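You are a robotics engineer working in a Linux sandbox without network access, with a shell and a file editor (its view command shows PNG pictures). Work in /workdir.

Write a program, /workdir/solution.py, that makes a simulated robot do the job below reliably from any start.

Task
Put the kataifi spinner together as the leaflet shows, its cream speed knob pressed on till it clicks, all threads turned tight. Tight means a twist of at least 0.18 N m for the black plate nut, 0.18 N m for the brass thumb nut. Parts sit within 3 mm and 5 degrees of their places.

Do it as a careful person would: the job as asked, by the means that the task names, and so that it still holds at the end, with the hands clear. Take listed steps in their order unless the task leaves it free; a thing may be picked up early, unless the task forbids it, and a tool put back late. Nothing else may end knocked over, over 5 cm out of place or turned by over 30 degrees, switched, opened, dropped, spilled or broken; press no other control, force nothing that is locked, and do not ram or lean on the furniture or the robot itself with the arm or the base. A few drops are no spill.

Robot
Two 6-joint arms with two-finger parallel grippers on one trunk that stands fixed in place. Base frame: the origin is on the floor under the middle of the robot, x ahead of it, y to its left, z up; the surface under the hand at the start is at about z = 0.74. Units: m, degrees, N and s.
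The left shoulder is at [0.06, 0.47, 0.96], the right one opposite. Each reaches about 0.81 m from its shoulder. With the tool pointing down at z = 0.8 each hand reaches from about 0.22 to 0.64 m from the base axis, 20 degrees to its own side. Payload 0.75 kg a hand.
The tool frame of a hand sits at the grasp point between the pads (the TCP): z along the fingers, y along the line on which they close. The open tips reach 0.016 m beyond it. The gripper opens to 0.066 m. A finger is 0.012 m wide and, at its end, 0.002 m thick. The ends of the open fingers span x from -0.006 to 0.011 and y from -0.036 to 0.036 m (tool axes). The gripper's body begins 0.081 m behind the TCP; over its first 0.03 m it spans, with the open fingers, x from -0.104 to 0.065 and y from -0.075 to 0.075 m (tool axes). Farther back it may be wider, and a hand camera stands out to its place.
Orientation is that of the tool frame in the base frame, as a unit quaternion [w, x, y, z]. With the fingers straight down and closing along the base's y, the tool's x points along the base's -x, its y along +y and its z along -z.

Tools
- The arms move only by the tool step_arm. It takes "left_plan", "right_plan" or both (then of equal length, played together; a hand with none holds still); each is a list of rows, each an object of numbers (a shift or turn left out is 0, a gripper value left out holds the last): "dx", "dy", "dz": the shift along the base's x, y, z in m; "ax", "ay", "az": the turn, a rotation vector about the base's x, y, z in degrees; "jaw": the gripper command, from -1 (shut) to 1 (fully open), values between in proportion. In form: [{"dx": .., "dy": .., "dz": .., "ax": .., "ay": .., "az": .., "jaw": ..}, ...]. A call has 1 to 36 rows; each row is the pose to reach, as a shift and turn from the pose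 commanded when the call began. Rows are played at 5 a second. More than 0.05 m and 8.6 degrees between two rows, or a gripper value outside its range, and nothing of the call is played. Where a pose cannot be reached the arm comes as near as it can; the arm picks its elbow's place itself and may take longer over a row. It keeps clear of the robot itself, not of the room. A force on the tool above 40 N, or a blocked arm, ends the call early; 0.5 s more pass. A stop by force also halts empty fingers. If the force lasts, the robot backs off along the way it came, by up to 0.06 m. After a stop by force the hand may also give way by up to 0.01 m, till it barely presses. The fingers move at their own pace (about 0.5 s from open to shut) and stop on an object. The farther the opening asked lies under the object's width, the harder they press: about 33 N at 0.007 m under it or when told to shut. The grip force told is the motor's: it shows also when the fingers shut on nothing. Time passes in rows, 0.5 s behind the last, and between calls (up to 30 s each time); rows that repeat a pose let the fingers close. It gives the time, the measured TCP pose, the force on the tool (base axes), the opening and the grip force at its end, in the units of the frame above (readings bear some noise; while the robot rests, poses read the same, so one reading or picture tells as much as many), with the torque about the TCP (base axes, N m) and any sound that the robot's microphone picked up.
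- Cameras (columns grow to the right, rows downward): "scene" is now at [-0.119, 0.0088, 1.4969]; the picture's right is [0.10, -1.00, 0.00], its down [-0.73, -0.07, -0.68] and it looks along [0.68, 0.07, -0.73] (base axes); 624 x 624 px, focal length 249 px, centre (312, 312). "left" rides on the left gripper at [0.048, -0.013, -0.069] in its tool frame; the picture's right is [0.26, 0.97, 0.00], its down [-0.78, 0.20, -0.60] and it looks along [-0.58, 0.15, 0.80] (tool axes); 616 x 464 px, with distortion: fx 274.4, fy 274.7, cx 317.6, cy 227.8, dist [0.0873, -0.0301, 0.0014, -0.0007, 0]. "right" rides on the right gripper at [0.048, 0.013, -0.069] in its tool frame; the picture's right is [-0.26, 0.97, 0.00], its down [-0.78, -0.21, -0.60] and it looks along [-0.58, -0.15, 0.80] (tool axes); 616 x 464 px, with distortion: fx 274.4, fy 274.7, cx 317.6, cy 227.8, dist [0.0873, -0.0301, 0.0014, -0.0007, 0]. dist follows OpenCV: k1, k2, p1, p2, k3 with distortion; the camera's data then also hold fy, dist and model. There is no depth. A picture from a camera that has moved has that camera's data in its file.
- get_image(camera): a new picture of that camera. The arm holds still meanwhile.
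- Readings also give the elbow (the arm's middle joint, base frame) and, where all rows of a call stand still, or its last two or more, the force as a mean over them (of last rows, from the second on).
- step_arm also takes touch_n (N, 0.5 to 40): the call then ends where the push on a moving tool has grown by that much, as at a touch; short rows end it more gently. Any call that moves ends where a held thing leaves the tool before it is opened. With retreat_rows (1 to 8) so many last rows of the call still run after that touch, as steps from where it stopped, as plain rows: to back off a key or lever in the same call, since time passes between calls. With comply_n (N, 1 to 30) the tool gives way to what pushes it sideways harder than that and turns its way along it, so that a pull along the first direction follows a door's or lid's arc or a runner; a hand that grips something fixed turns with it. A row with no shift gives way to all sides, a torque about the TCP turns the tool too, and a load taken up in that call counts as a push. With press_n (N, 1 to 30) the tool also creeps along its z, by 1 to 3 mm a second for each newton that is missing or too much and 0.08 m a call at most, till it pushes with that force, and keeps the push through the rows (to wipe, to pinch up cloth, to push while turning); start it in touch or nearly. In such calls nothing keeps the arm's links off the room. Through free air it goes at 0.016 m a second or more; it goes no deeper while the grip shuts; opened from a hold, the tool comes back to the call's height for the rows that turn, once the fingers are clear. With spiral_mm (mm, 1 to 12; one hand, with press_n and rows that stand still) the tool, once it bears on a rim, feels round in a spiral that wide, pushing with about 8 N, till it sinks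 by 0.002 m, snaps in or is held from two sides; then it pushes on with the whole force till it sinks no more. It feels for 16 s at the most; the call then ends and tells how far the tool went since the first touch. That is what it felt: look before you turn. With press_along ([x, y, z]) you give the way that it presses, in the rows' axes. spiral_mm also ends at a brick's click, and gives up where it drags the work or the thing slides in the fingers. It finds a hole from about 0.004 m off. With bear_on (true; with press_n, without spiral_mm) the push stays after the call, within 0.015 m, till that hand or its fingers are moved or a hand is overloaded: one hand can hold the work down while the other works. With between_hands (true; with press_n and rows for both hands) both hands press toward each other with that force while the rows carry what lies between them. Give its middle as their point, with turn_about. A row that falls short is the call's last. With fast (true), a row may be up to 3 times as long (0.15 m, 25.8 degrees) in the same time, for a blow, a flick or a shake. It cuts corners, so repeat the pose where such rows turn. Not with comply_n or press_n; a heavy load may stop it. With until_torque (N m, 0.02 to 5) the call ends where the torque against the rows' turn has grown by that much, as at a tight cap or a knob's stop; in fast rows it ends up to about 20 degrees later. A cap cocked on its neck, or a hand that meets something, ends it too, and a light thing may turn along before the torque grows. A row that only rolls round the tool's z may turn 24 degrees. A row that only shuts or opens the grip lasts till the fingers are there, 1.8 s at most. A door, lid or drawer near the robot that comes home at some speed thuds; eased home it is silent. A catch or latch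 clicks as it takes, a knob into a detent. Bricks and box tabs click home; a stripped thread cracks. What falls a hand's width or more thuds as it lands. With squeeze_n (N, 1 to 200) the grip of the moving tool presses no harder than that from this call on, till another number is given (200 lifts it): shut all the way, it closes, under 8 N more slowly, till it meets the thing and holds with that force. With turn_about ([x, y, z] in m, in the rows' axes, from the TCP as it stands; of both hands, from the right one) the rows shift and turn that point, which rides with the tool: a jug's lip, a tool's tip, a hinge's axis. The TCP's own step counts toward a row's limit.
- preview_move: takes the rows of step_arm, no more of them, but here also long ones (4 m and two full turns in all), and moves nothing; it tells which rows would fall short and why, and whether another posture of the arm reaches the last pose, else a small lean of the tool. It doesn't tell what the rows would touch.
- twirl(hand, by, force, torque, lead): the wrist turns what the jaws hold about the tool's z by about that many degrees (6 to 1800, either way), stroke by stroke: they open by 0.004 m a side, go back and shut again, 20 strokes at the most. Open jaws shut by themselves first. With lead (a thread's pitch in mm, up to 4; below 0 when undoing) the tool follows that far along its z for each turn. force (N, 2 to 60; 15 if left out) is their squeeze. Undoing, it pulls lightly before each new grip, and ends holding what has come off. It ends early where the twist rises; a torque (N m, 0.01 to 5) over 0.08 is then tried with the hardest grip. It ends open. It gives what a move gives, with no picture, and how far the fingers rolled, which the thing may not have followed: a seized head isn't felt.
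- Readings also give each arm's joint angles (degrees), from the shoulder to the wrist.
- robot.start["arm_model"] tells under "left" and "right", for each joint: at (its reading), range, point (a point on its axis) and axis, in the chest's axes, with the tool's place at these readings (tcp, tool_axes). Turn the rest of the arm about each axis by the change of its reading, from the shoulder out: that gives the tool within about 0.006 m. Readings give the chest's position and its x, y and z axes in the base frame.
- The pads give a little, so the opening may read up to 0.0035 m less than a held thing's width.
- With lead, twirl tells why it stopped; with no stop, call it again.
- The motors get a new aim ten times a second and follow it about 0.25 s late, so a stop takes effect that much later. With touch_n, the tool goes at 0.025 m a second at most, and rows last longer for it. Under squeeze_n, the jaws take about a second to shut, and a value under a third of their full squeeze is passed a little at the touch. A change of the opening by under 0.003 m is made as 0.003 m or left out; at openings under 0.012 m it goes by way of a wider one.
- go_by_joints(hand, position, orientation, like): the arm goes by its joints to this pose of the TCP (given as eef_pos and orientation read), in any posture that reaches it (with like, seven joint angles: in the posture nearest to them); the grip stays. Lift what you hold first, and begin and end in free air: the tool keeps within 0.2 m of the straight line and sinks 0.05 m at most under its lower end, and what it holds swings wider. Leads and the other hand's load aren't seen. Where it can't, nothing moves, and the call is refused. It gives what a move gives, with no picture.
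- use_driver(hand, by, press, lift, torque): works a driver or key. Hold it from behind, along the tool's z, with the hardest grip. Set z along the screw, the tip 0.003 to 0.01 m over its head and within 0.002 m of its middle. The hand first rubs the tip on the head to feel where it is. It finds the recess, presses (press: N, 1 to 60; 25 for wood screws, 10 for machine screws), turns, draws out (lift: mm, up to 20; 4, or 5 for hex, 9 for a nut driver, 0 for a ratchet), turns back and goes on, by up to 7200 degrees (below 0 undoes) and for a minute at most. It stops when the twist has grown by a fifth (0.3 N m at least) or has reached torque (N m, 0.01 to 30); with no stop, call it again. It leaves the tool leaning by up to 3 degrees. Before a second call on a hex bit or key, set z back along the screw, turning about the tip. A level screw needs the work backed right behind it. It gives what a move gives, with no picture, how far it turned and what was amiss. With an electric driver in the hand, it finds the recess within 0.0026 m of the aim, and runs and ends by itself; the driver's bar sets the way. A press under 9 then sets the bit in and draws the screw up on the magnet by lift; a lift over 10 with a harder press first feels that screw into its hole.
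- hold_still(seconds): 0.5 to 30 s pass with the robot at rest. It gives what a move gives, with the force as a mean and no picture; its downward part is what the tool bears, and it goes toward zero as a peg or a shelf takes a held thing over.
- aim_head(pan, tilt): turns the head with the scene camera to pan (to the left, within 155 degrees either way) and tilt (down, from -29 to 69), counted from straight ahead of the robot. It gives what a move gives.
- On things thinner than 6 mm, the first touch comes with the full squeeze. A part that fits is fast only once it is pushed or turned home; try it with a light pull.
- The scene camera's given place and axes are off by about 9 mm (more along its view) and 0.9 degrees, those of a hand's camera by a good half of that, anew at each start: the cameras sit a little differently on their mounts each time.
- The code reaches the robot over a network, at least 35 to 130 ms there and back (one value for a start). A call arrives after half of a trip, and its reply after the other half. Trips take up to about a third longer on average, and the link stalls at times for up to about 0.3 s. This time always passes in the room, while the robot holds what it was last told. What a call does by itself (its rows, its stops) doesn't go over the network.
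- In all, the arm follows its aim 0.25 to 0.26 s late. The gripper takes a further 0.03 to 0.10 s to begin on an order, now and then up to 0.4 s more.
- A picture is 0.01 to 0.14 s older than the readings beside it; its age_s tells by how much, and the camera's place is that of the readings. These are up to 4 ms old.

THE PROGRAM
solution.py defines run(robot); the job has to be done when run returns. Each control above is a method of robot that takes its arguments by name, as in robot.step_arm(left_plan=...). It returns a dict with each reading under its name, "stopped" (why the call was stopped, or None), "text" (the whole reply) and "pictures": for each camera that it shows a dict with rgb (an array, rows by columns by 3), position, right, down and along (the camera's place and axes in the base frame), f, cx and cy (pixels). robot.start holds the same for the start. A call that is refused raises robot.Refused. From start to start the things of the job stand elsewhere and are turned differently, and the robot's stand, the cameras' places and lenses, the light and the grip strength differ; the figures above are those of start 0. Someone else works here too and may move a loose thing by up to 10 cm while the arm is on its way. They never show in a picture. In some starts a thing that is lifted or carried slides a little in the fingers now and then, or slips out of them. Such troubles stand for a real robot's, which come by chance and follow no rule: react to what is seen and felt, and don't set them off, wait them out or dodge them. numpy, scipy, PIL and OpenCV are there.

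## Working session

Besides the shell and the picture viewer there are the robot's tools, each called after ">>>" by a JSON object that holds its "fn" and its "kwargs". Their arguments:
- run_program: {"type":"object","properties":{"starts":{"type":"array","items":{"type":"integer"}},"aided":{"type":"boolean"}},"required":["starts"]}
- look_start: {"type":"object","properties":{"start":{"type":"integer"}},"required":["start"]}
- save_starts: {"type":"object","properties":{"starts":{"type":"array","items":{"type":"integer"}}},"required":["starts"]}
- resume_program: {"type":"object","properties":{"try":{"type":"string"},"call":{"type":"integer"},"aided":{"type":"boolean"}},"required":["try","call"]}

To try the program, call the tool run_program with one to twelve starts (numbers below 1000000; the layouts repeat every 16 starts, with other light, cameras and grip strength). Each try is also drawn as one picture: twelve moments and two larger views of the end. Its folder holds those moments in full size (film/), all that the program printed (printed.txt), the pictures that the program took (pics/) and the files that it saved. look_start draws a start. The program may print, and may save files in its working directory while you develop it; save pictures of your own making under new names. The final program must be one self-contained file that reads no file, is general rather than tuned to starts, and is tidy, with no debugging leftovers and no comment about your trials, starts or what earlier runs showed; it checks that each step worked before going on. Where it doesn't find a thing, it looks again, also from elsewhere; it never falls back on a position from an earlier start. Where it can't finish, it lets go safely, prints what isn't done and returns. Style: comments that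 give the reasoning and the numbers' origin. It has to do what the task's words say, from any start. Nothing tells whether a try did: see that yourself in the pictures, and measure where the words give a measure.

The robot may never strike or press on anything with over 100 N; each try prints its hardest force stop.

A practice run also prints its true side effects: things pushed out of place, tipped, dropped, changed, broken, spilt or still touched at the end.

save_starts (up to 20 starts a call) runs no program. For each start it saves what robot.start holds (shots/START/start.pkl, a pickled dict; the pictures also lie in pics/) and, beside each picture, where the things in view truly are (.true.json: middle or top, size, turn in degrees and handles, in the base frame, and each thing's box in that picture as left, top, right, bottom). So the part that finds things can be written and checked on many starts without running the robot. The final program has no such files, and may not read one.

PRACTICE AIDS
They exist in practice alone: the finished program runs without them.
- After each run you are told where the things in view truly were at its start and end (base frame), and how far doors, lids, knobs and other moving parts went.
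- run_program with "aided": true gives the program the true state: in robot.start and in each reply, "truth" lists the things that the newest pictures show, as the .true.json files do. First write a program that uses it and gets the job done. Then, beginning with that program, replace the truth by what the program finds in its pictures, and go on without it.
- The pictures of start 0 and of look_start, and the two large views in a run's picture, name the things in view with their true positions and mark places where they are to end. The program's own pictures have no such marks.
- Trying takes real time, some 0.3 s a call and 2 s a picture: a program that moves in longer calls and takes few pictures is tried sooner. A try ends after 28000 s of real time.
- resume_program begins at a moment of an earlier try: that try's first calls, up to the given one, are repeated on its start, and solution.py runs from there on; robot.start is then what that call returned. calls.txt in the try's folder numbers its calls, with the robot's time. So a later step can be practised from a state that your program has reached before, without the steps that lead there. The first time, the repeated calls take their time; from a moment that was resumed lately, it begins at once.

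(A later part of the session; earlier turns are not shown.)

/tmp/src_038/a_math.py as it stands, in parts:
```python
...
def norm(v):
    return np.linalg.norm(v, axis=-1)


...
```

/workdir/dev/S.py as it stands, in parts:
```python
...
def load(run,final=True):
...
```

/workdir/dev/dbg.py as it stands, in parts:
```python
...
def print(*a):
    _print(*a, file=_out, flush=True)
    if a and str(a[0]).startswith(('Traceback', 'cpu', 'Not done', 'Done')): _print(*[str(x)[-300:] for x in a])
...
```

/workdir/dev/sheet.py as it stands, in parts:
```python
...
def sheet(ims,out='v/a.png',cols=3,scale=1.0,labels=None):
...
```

```bash
cd /workdir/dev; export OMP_NUM_THREADS=1; cmp ../solution.py ../runs/038_start168/solution.py && echo same; cat > t61.py <<'E'
from S import *
from PIL import Image
# for each try: the hand picture that shows most brass spread along the bar, shortly before the hopper goes on
out=[];lab=[]
for s in (152,156,157,158,159,160,161,162,163,165,167,168):
    run=f'/workdir/runs/038_start{s}'
    P=sorted([(int(f.split('/')[-1].split('_')[0]),f) for f in glob.glob(run+'/pics/*.png')]); P=[p for p in P if p[0]>0]
    C=[float(l.split()[1]) for l in open(run+'/calls.txt') if 'get_image' in l]
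    gaps=np.diff(C); long=[k for k in range(len(gaps)) if gaps[k]>85]
    print(s,[(P[k][0],round(gaps[k])) for k in long], [p[0] for p in P[long[1]-22:long[1]+1]] if len(long)>1 else '')
E
python t61.py
```

```text
same
152 [(236, 242), (1063, 290), (1270, 240)] [926, 930, 938, 941, 948, 955, 962, 967, 975, 979, 986, 994, 998, 1006, 1009, 1020, 1028, 1034, 1038, 1046, 1049, 1057, 1063]
156 [(338, 244), (1022, 243), (1182, 293)] [901, 904, 907, 910, 912, 915, 919, 927, 930, 937, 945, 951, 955, 963, 966, 979, 986, 990, 995, 1003, 1007, 1015, 1022]
157 [(243, 212), (886, 236), (1044, 237)] [753, 757, 766, 773, 779, 784, 792, 795, 798, 805, 813, 819, 823, 831, 834, 845, 852, 855, 860, 868, 871, 879, 886]
158 [(306, 235), (1004, 246), (1156, 248)] [863, 871, 875, 878, 885, 892, 899, 903, 912, 916, 922, 930, 934, 942, 945, 961, 969, 975, 979, 987, 990, 998, 1004]
159 [(223, 292), (947, 265), (1142, 264)] [802, 810, 814, 823, 830, 833, 838, 846, 851, 857, 864, 870, 875, 883, 888, 903, 910, 913, 917, 925, 928, 941, 947]
160 [(242, 234), (923, 255), (1130, 234)] [779, 783, 791, 794, 801, 808, 816, 820, 828, 833, 839, 847, 851, 860, 863, 881, 888, 894, 898, 906, 910, 917, 923]
161 [(377, 261), (1032, 264), (1252, 245)] [902, 906, 914, 917, 924, 931, 937, 941, 948, 952, 958, 966, 970, 978, 981, 989, 996, 1002, 1006, 1015, 1018, 1026, 1032]
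162 [(291, 235), (987, 268), (1213, 231)] [853, 857, 864, 867, 874, 881, 887, 891, 900, 904, 910, 917, 921, 929, 932, 942, 949, 956, 960, 968, 971, 981, 987]
163 [(411, 288), (1114, 266), (1278, 272)] [996, 1002, 1007, 1014, 1019, 1030, 1037, 1040, 1045, 1056, 1059, 1062, 1065, 1069, 1071, 1074, 1077, 1080, 1084, 1092, 1096, 1108, 1114]
165 [(229, 246), (1098, 238), (1255, 236)] [985, 989, 1000, 1003, 1006, 1009, 1012, 1015, 1017, 1020, 1023, 1026, 1030, 1038, 1042, 1051, 1058, 1061, 1065, 1073, 1077, 1091, 1098]
167 [(268, 232), (1094, 243), (1233, 282)] [933, 940, 944, 952, 959, 966, 971, 979, 983, 990, 996, 1003, 1007, 1015, 1019, 1043, 1050, 1054, 1058, 1066, 1069, 1087, 1094]
168 [(244, 234), (1093, 269), (1298, 239)] [959, 964, 973, 977, 983, 989, 996, 1000, 1008, 1012, 1020, 1028, 1032, 1040, 1043, 1050, 1057, 1063, 1067, 1075, 1079, 1087, 1093]
```

```bash
cd /workdir/dev; export OMP_NUM_THREADS=1; cat > t62.py <<'E'
import glob
from sheet import *
# the look at the last nozzle on its seat
pick={152:1009,156:966,157:834,158:945,159:888,160:863,161:981,162:932,163:1019,165:1003,167:1019,168:1043}
ims=[Image.open(glob.glob(f'/workdir/runs/038_start{s}/pics/{n:03d}_*.png')[0]).convert('RGB') for s,n in pick.items()]
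sheet(ims,cols=4,scale=.6,labels=[f'{s}/{n}' for s,n in pick.items()])
E
python t62.py
```

```text
(no output)
```

View /workdir/v/a.png

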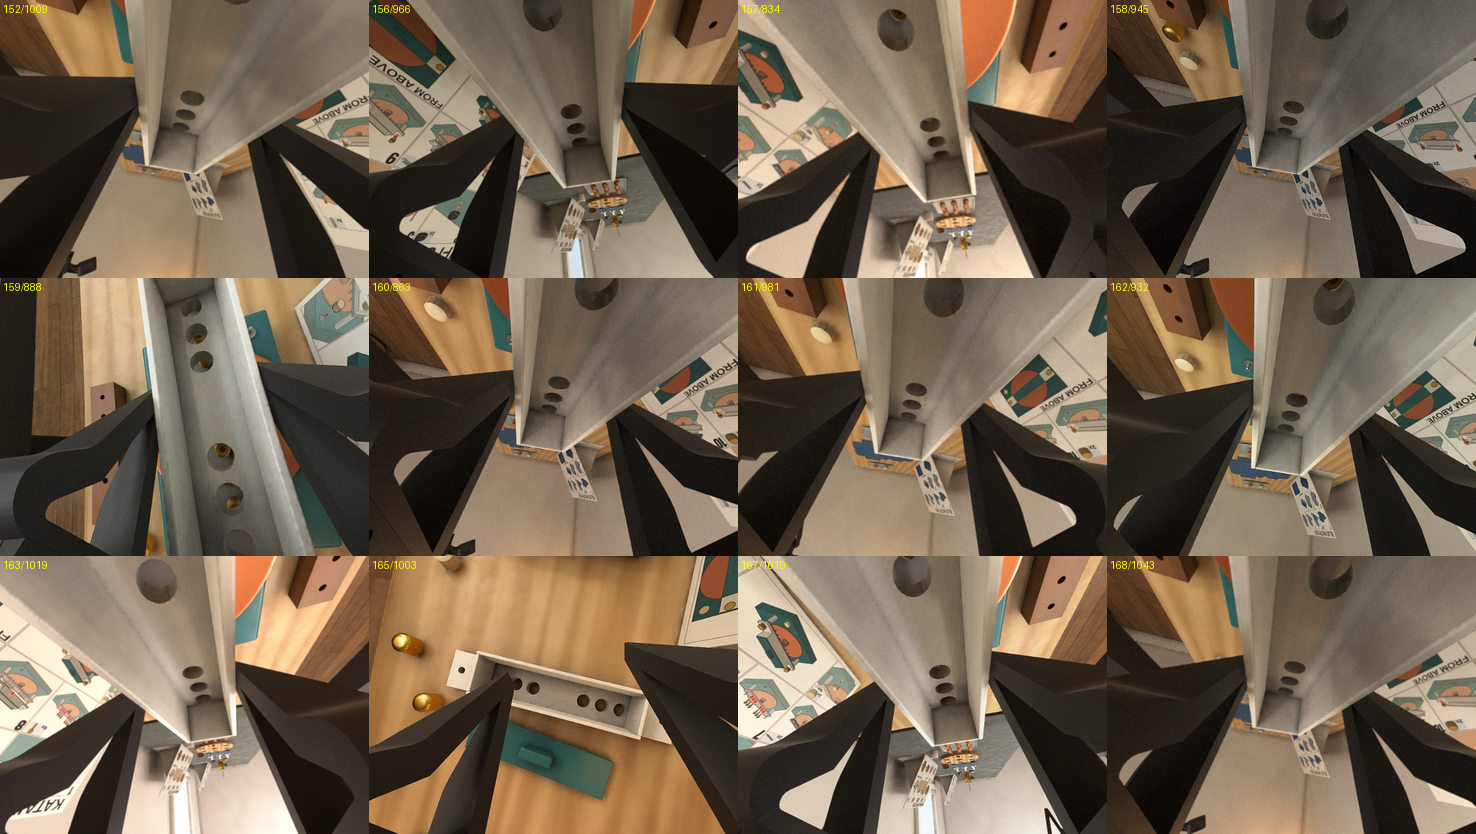

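```bash
cd /workdir/dev; export OMP_NUM_THREADS=1; cat > t62.py <<'E'
import glob
from sheet import *
pick={152:994,156:951,157:819,158:930,159:870,160:847,161:966,162:917,163:1002,165:973,167:1003,168:1028}
def near(s,n):
    P=sorted((abs(int(f.split('/')[-1].split('_')[0])-n),f) for f in glob.glob(f'/workdir/runs/038_start{s}/pics/*.png')); return P[0][1]
print(sorted(int(f.split('/')[-1].split('_')[0]) for f in glob.glob('/workdir/runs/038_start165/pics/9*.png')))
pick={152:986,156:945,157:813,158:922,159:864,160:839,161:958,162:910,163:996,165:973,167:996,168:1020}
fs=[near(s,n) for s,n in pick.items()]
sheet([Image.open(f).convert('RGB') for f in fs],cols=4,scale=.6,labels=[f.split('start')[1][:3]+'/'+f.split('/')[-1][:-4] for f in fs])
E
python t62.py
```

```text
[906, 913, 917, 925, 930, 938, 945, 950, 954, 962, 966, 972, 978, 985, 989]
```

View /workdir/v/a.png

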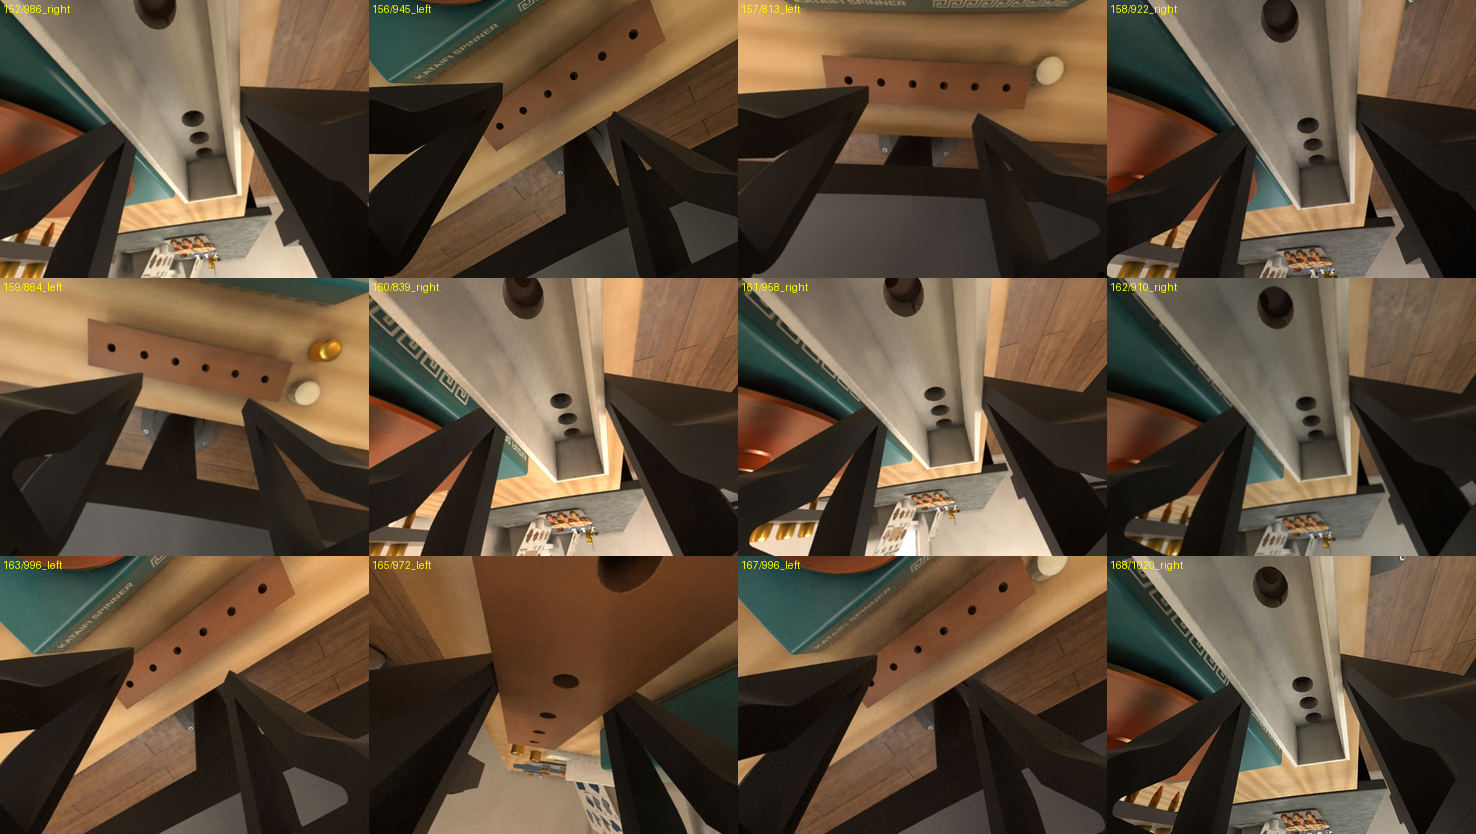

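```bash
cd /workdir/dev; export OMP_NUM_THREADS=1; cat > t62.py <<'E'
import glob,json,numpy as np,cv2
from sheet import *
B={152:(.507,.074),156:(.529,-.113),157:(.47,-.05),158:(.505,.05),159:(.532,.004),160:(.529,.078),161:(.51,.095),162:(.505,.1),163:(.526,-.106),165:(.48,-.021),167:(.51,-.124),168:(.507,.074)}
LIM={152:986,156:945,157:813,158:922,159:864,160:839,161:958,162:910,163:996,165:973,167:996,168:1020}
fs=[]
for s,(x,y) in B.items():
    P=sorted((int(f.split('/')[-1].split('_')[0]),f) for f in glob.glob(f'/workdir/runs/038_start{s}/pics/*.png'))
    for n,f in reversed([p for p in P if p[0]<LIM[s]]):
        m=json.load(open(f[:-4]+'.json')); d=np.array([x,y,.865])-m['position']
        u=np.array([d@m['right'],d@m['down'],d@m['along']])
        if .125<np.linalg.norm(d)<.26 and u[2]>0 and abs(u[0]/u[2])<.8 and -.85<u[1]/u[2]<.2 and m['position'][2]>.95:
            fs.append(f); break
sheet([Image.open(f).convert('RGB') for f in fs],cols=4,scale=.6,labels=[f.split('start')[1][:3]+'/'+f.split('/')[-1][:-4] for f in fs])
E
python t62.py
```

```text
(no output)
```

View /workdir/v/a.png

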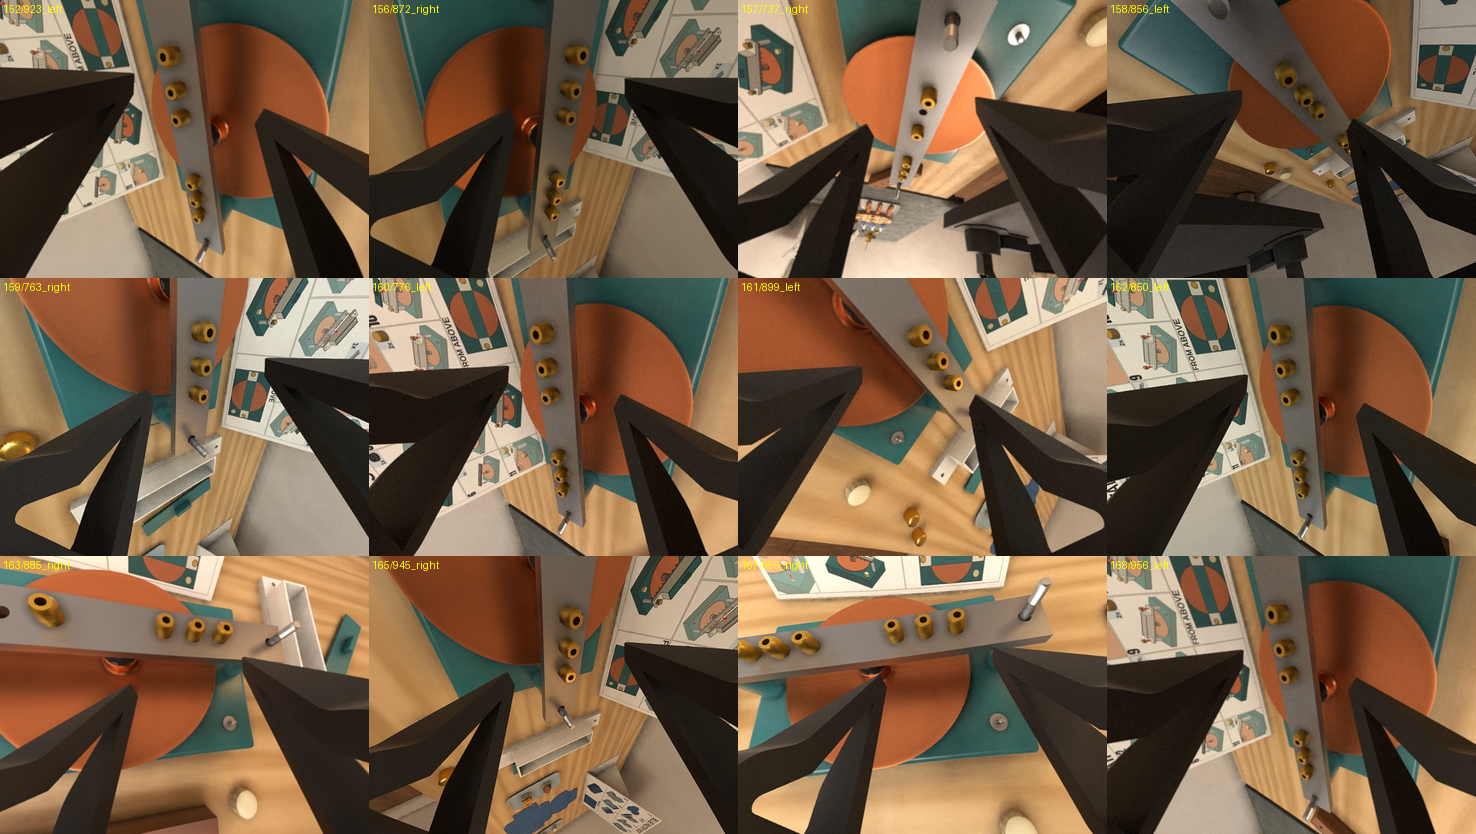

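```bash
cd /workdir/dev; export OMP_NUM_THREADS=1; cat > t63.py <<'E'
import glob,json,numpy as np,cv2
from sheet import *
B={157:(.47,-.05),158:(.505,.05),159:(.532,.004),161:(.51,.095),163:(.526,-.106),165:(.48,-.021)}
LIM={157:813,158:922,159:864,161:958,163:996,165:973}
fs=[]
for s,(x,y) in B.items():
  P=sorted((int(f.split('/')[-1].split('_')[0]),f) for f in glob.glob(f'/workdir/runs/038_start{s}/pics/*.png'))
  for side in (1,-1):
    for n,f in reversed([p for p in P if p[0]<LIM[s]]):
        m=json.load(open(f[:-4]+'.json')); d=np.array([x,y+side*.061,.865])-m['position']
        u=np.array([d@m['right'],d@m['down'],d@m['along']])
        if .11<np.linalg.norm(d)<.24 and u[2]>0 and abs(u[0]/u[2])<.6 and -.7<u[1]/u[2]<.1 and m['position'][2]>.95:
            fs.append(f); break
sheet([Image.open(f).convert('RGB') for f in fs],cols=4,scale=.6,labels=[f.split('start')[1][:3]+'/'+f.split('/')[-1][:-4] for f in fs])
E
python t63.py
```

```text
(no output)
```

View /workdir/v/a.png

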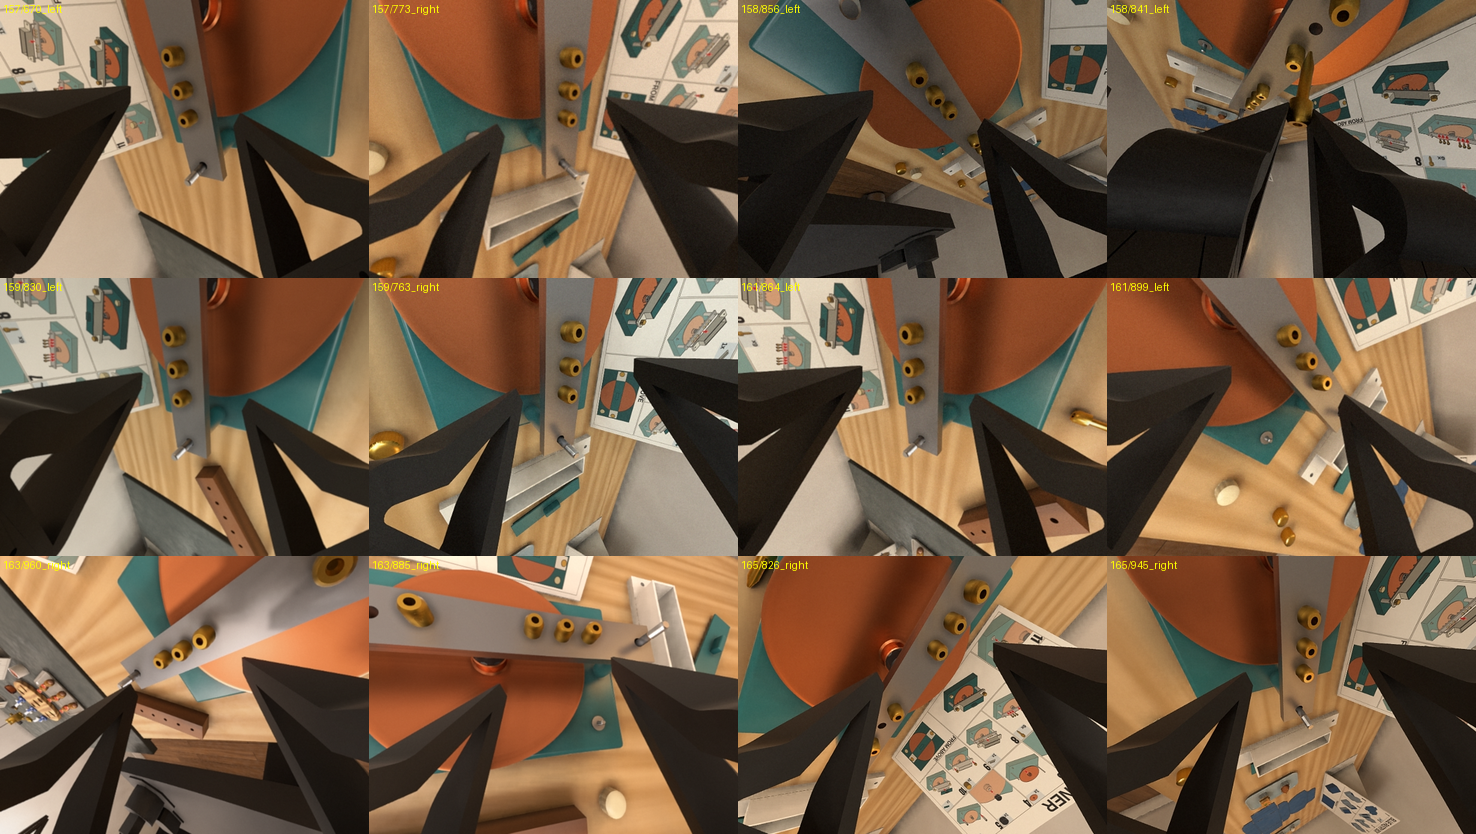

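```bash
cd /workdir/dev; export OMP_NUM_THREADS=1; cat > t64.py <<'E'
import glob,json,numpy as np
# searches show as runs of pictures only 2-3 numbers apart
for s in (156,163,165,167):
    P=sorted(int(f.split('/')[-1].split('_')[0]) for f in glob.glob(f'/workdir/runs/038_start{s}/pics/*.png')); P=[p for p in P if p>100]
    d=np.diff(P); k=0; out=[]
    while k<len(d):
        j=k
        while j<len(d) and d[j]<=4: j+=1
        if j-k>=4: out.append((P[max(k-2,0):k+1],P[j]))
        k=j+1
    print(s,out, P[-26:] if s==167 else '')
E
python t64.py
```

```text
156 [([105], 126), ([879, 884, 895], 919)] 
163 [([103, 106, 111], 147), ([144, 147, 152], 192), ([189, 192, 197], 217), ([222, 225, 230], 257), ([1040, 1045, 1056], 1084)] 
165 [([103], 118), ([451, 459, 466], 505), ([985, 989, 1000], 1030)] 
167 [([536, 543, 568], 613), ([1405, 1413, 1420], 1434)] [1379, 1383, 1389, 1393, 1401, 1405, 1413, 1420, 1423, 1427, 1430, 1434, 1442, 1445, 1457, 1465, 1468, 1471, 1476, 1484, 1487, 1496, 1501, 1510, 1518, 1534]
```

```bash
cd /workdir/dev; export OMP_NUM_THREADS=1; cat > t65.py <<'E'
import glob
from sheet import *
pick=[(156,884),(156,895),(163,1045),(163,1056),(165,459),(165,466),(165,989),(165,1000),(167,1420),(167,1427),(167,1465),(167,1468)]
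fs=[glob.glob(f'/workdir/runs/038_start{s}/pics/{n:03d}_*.png')[0] for s,n in pick]
sheet([Image.open(f).convert('RGB') for f in fs],cols=4,scale=.55,labels=[f.split('start')[1][:3]+'/'+f.split('/')[-1][:-4] for f in fs])
E
python t65.py; cd /workdir; cmp solution.py /tmp/final_038.py && echo "solution.py is the tested build"; grep -c "" solution.py; grep -n "open(\|pickle\|dbg\|truth" solution.py
```

```text
solution.py is the tested build
2860
```

View /workdir/v/a.png

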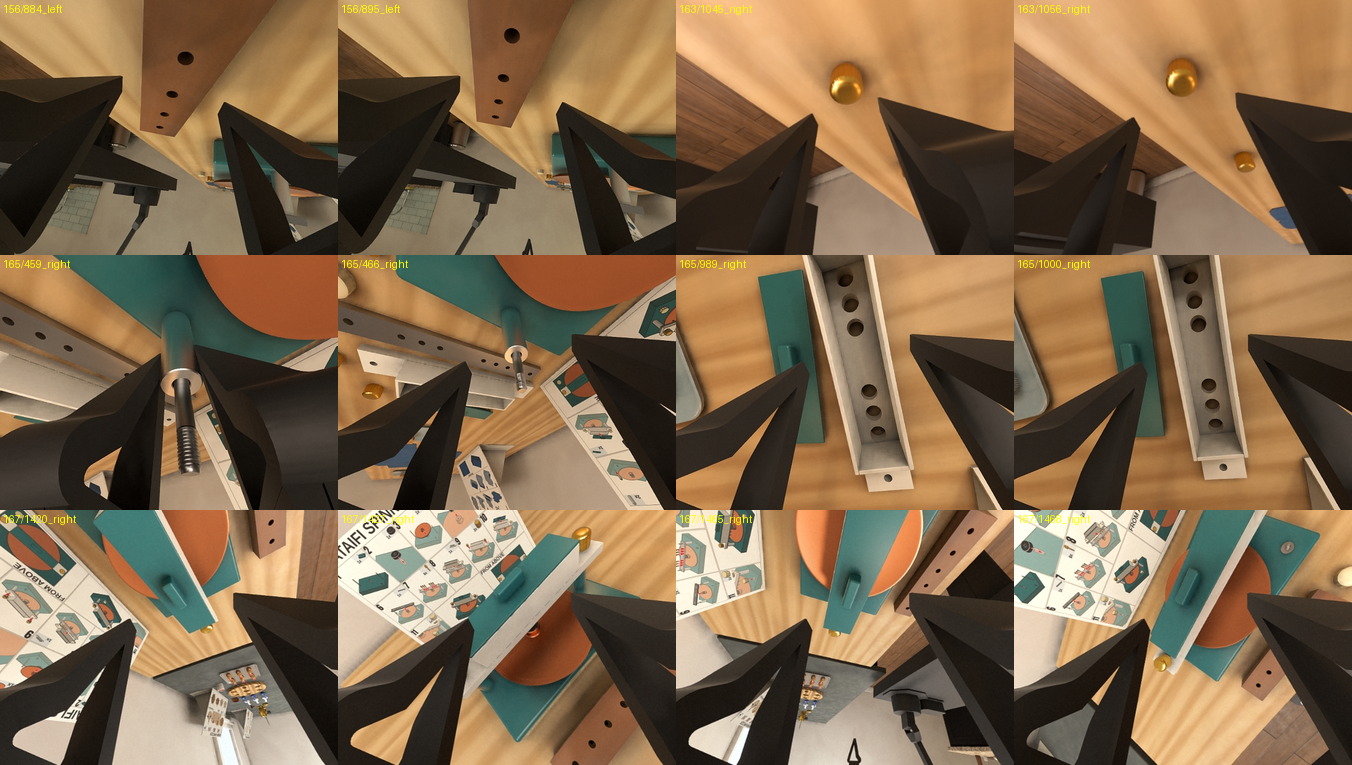

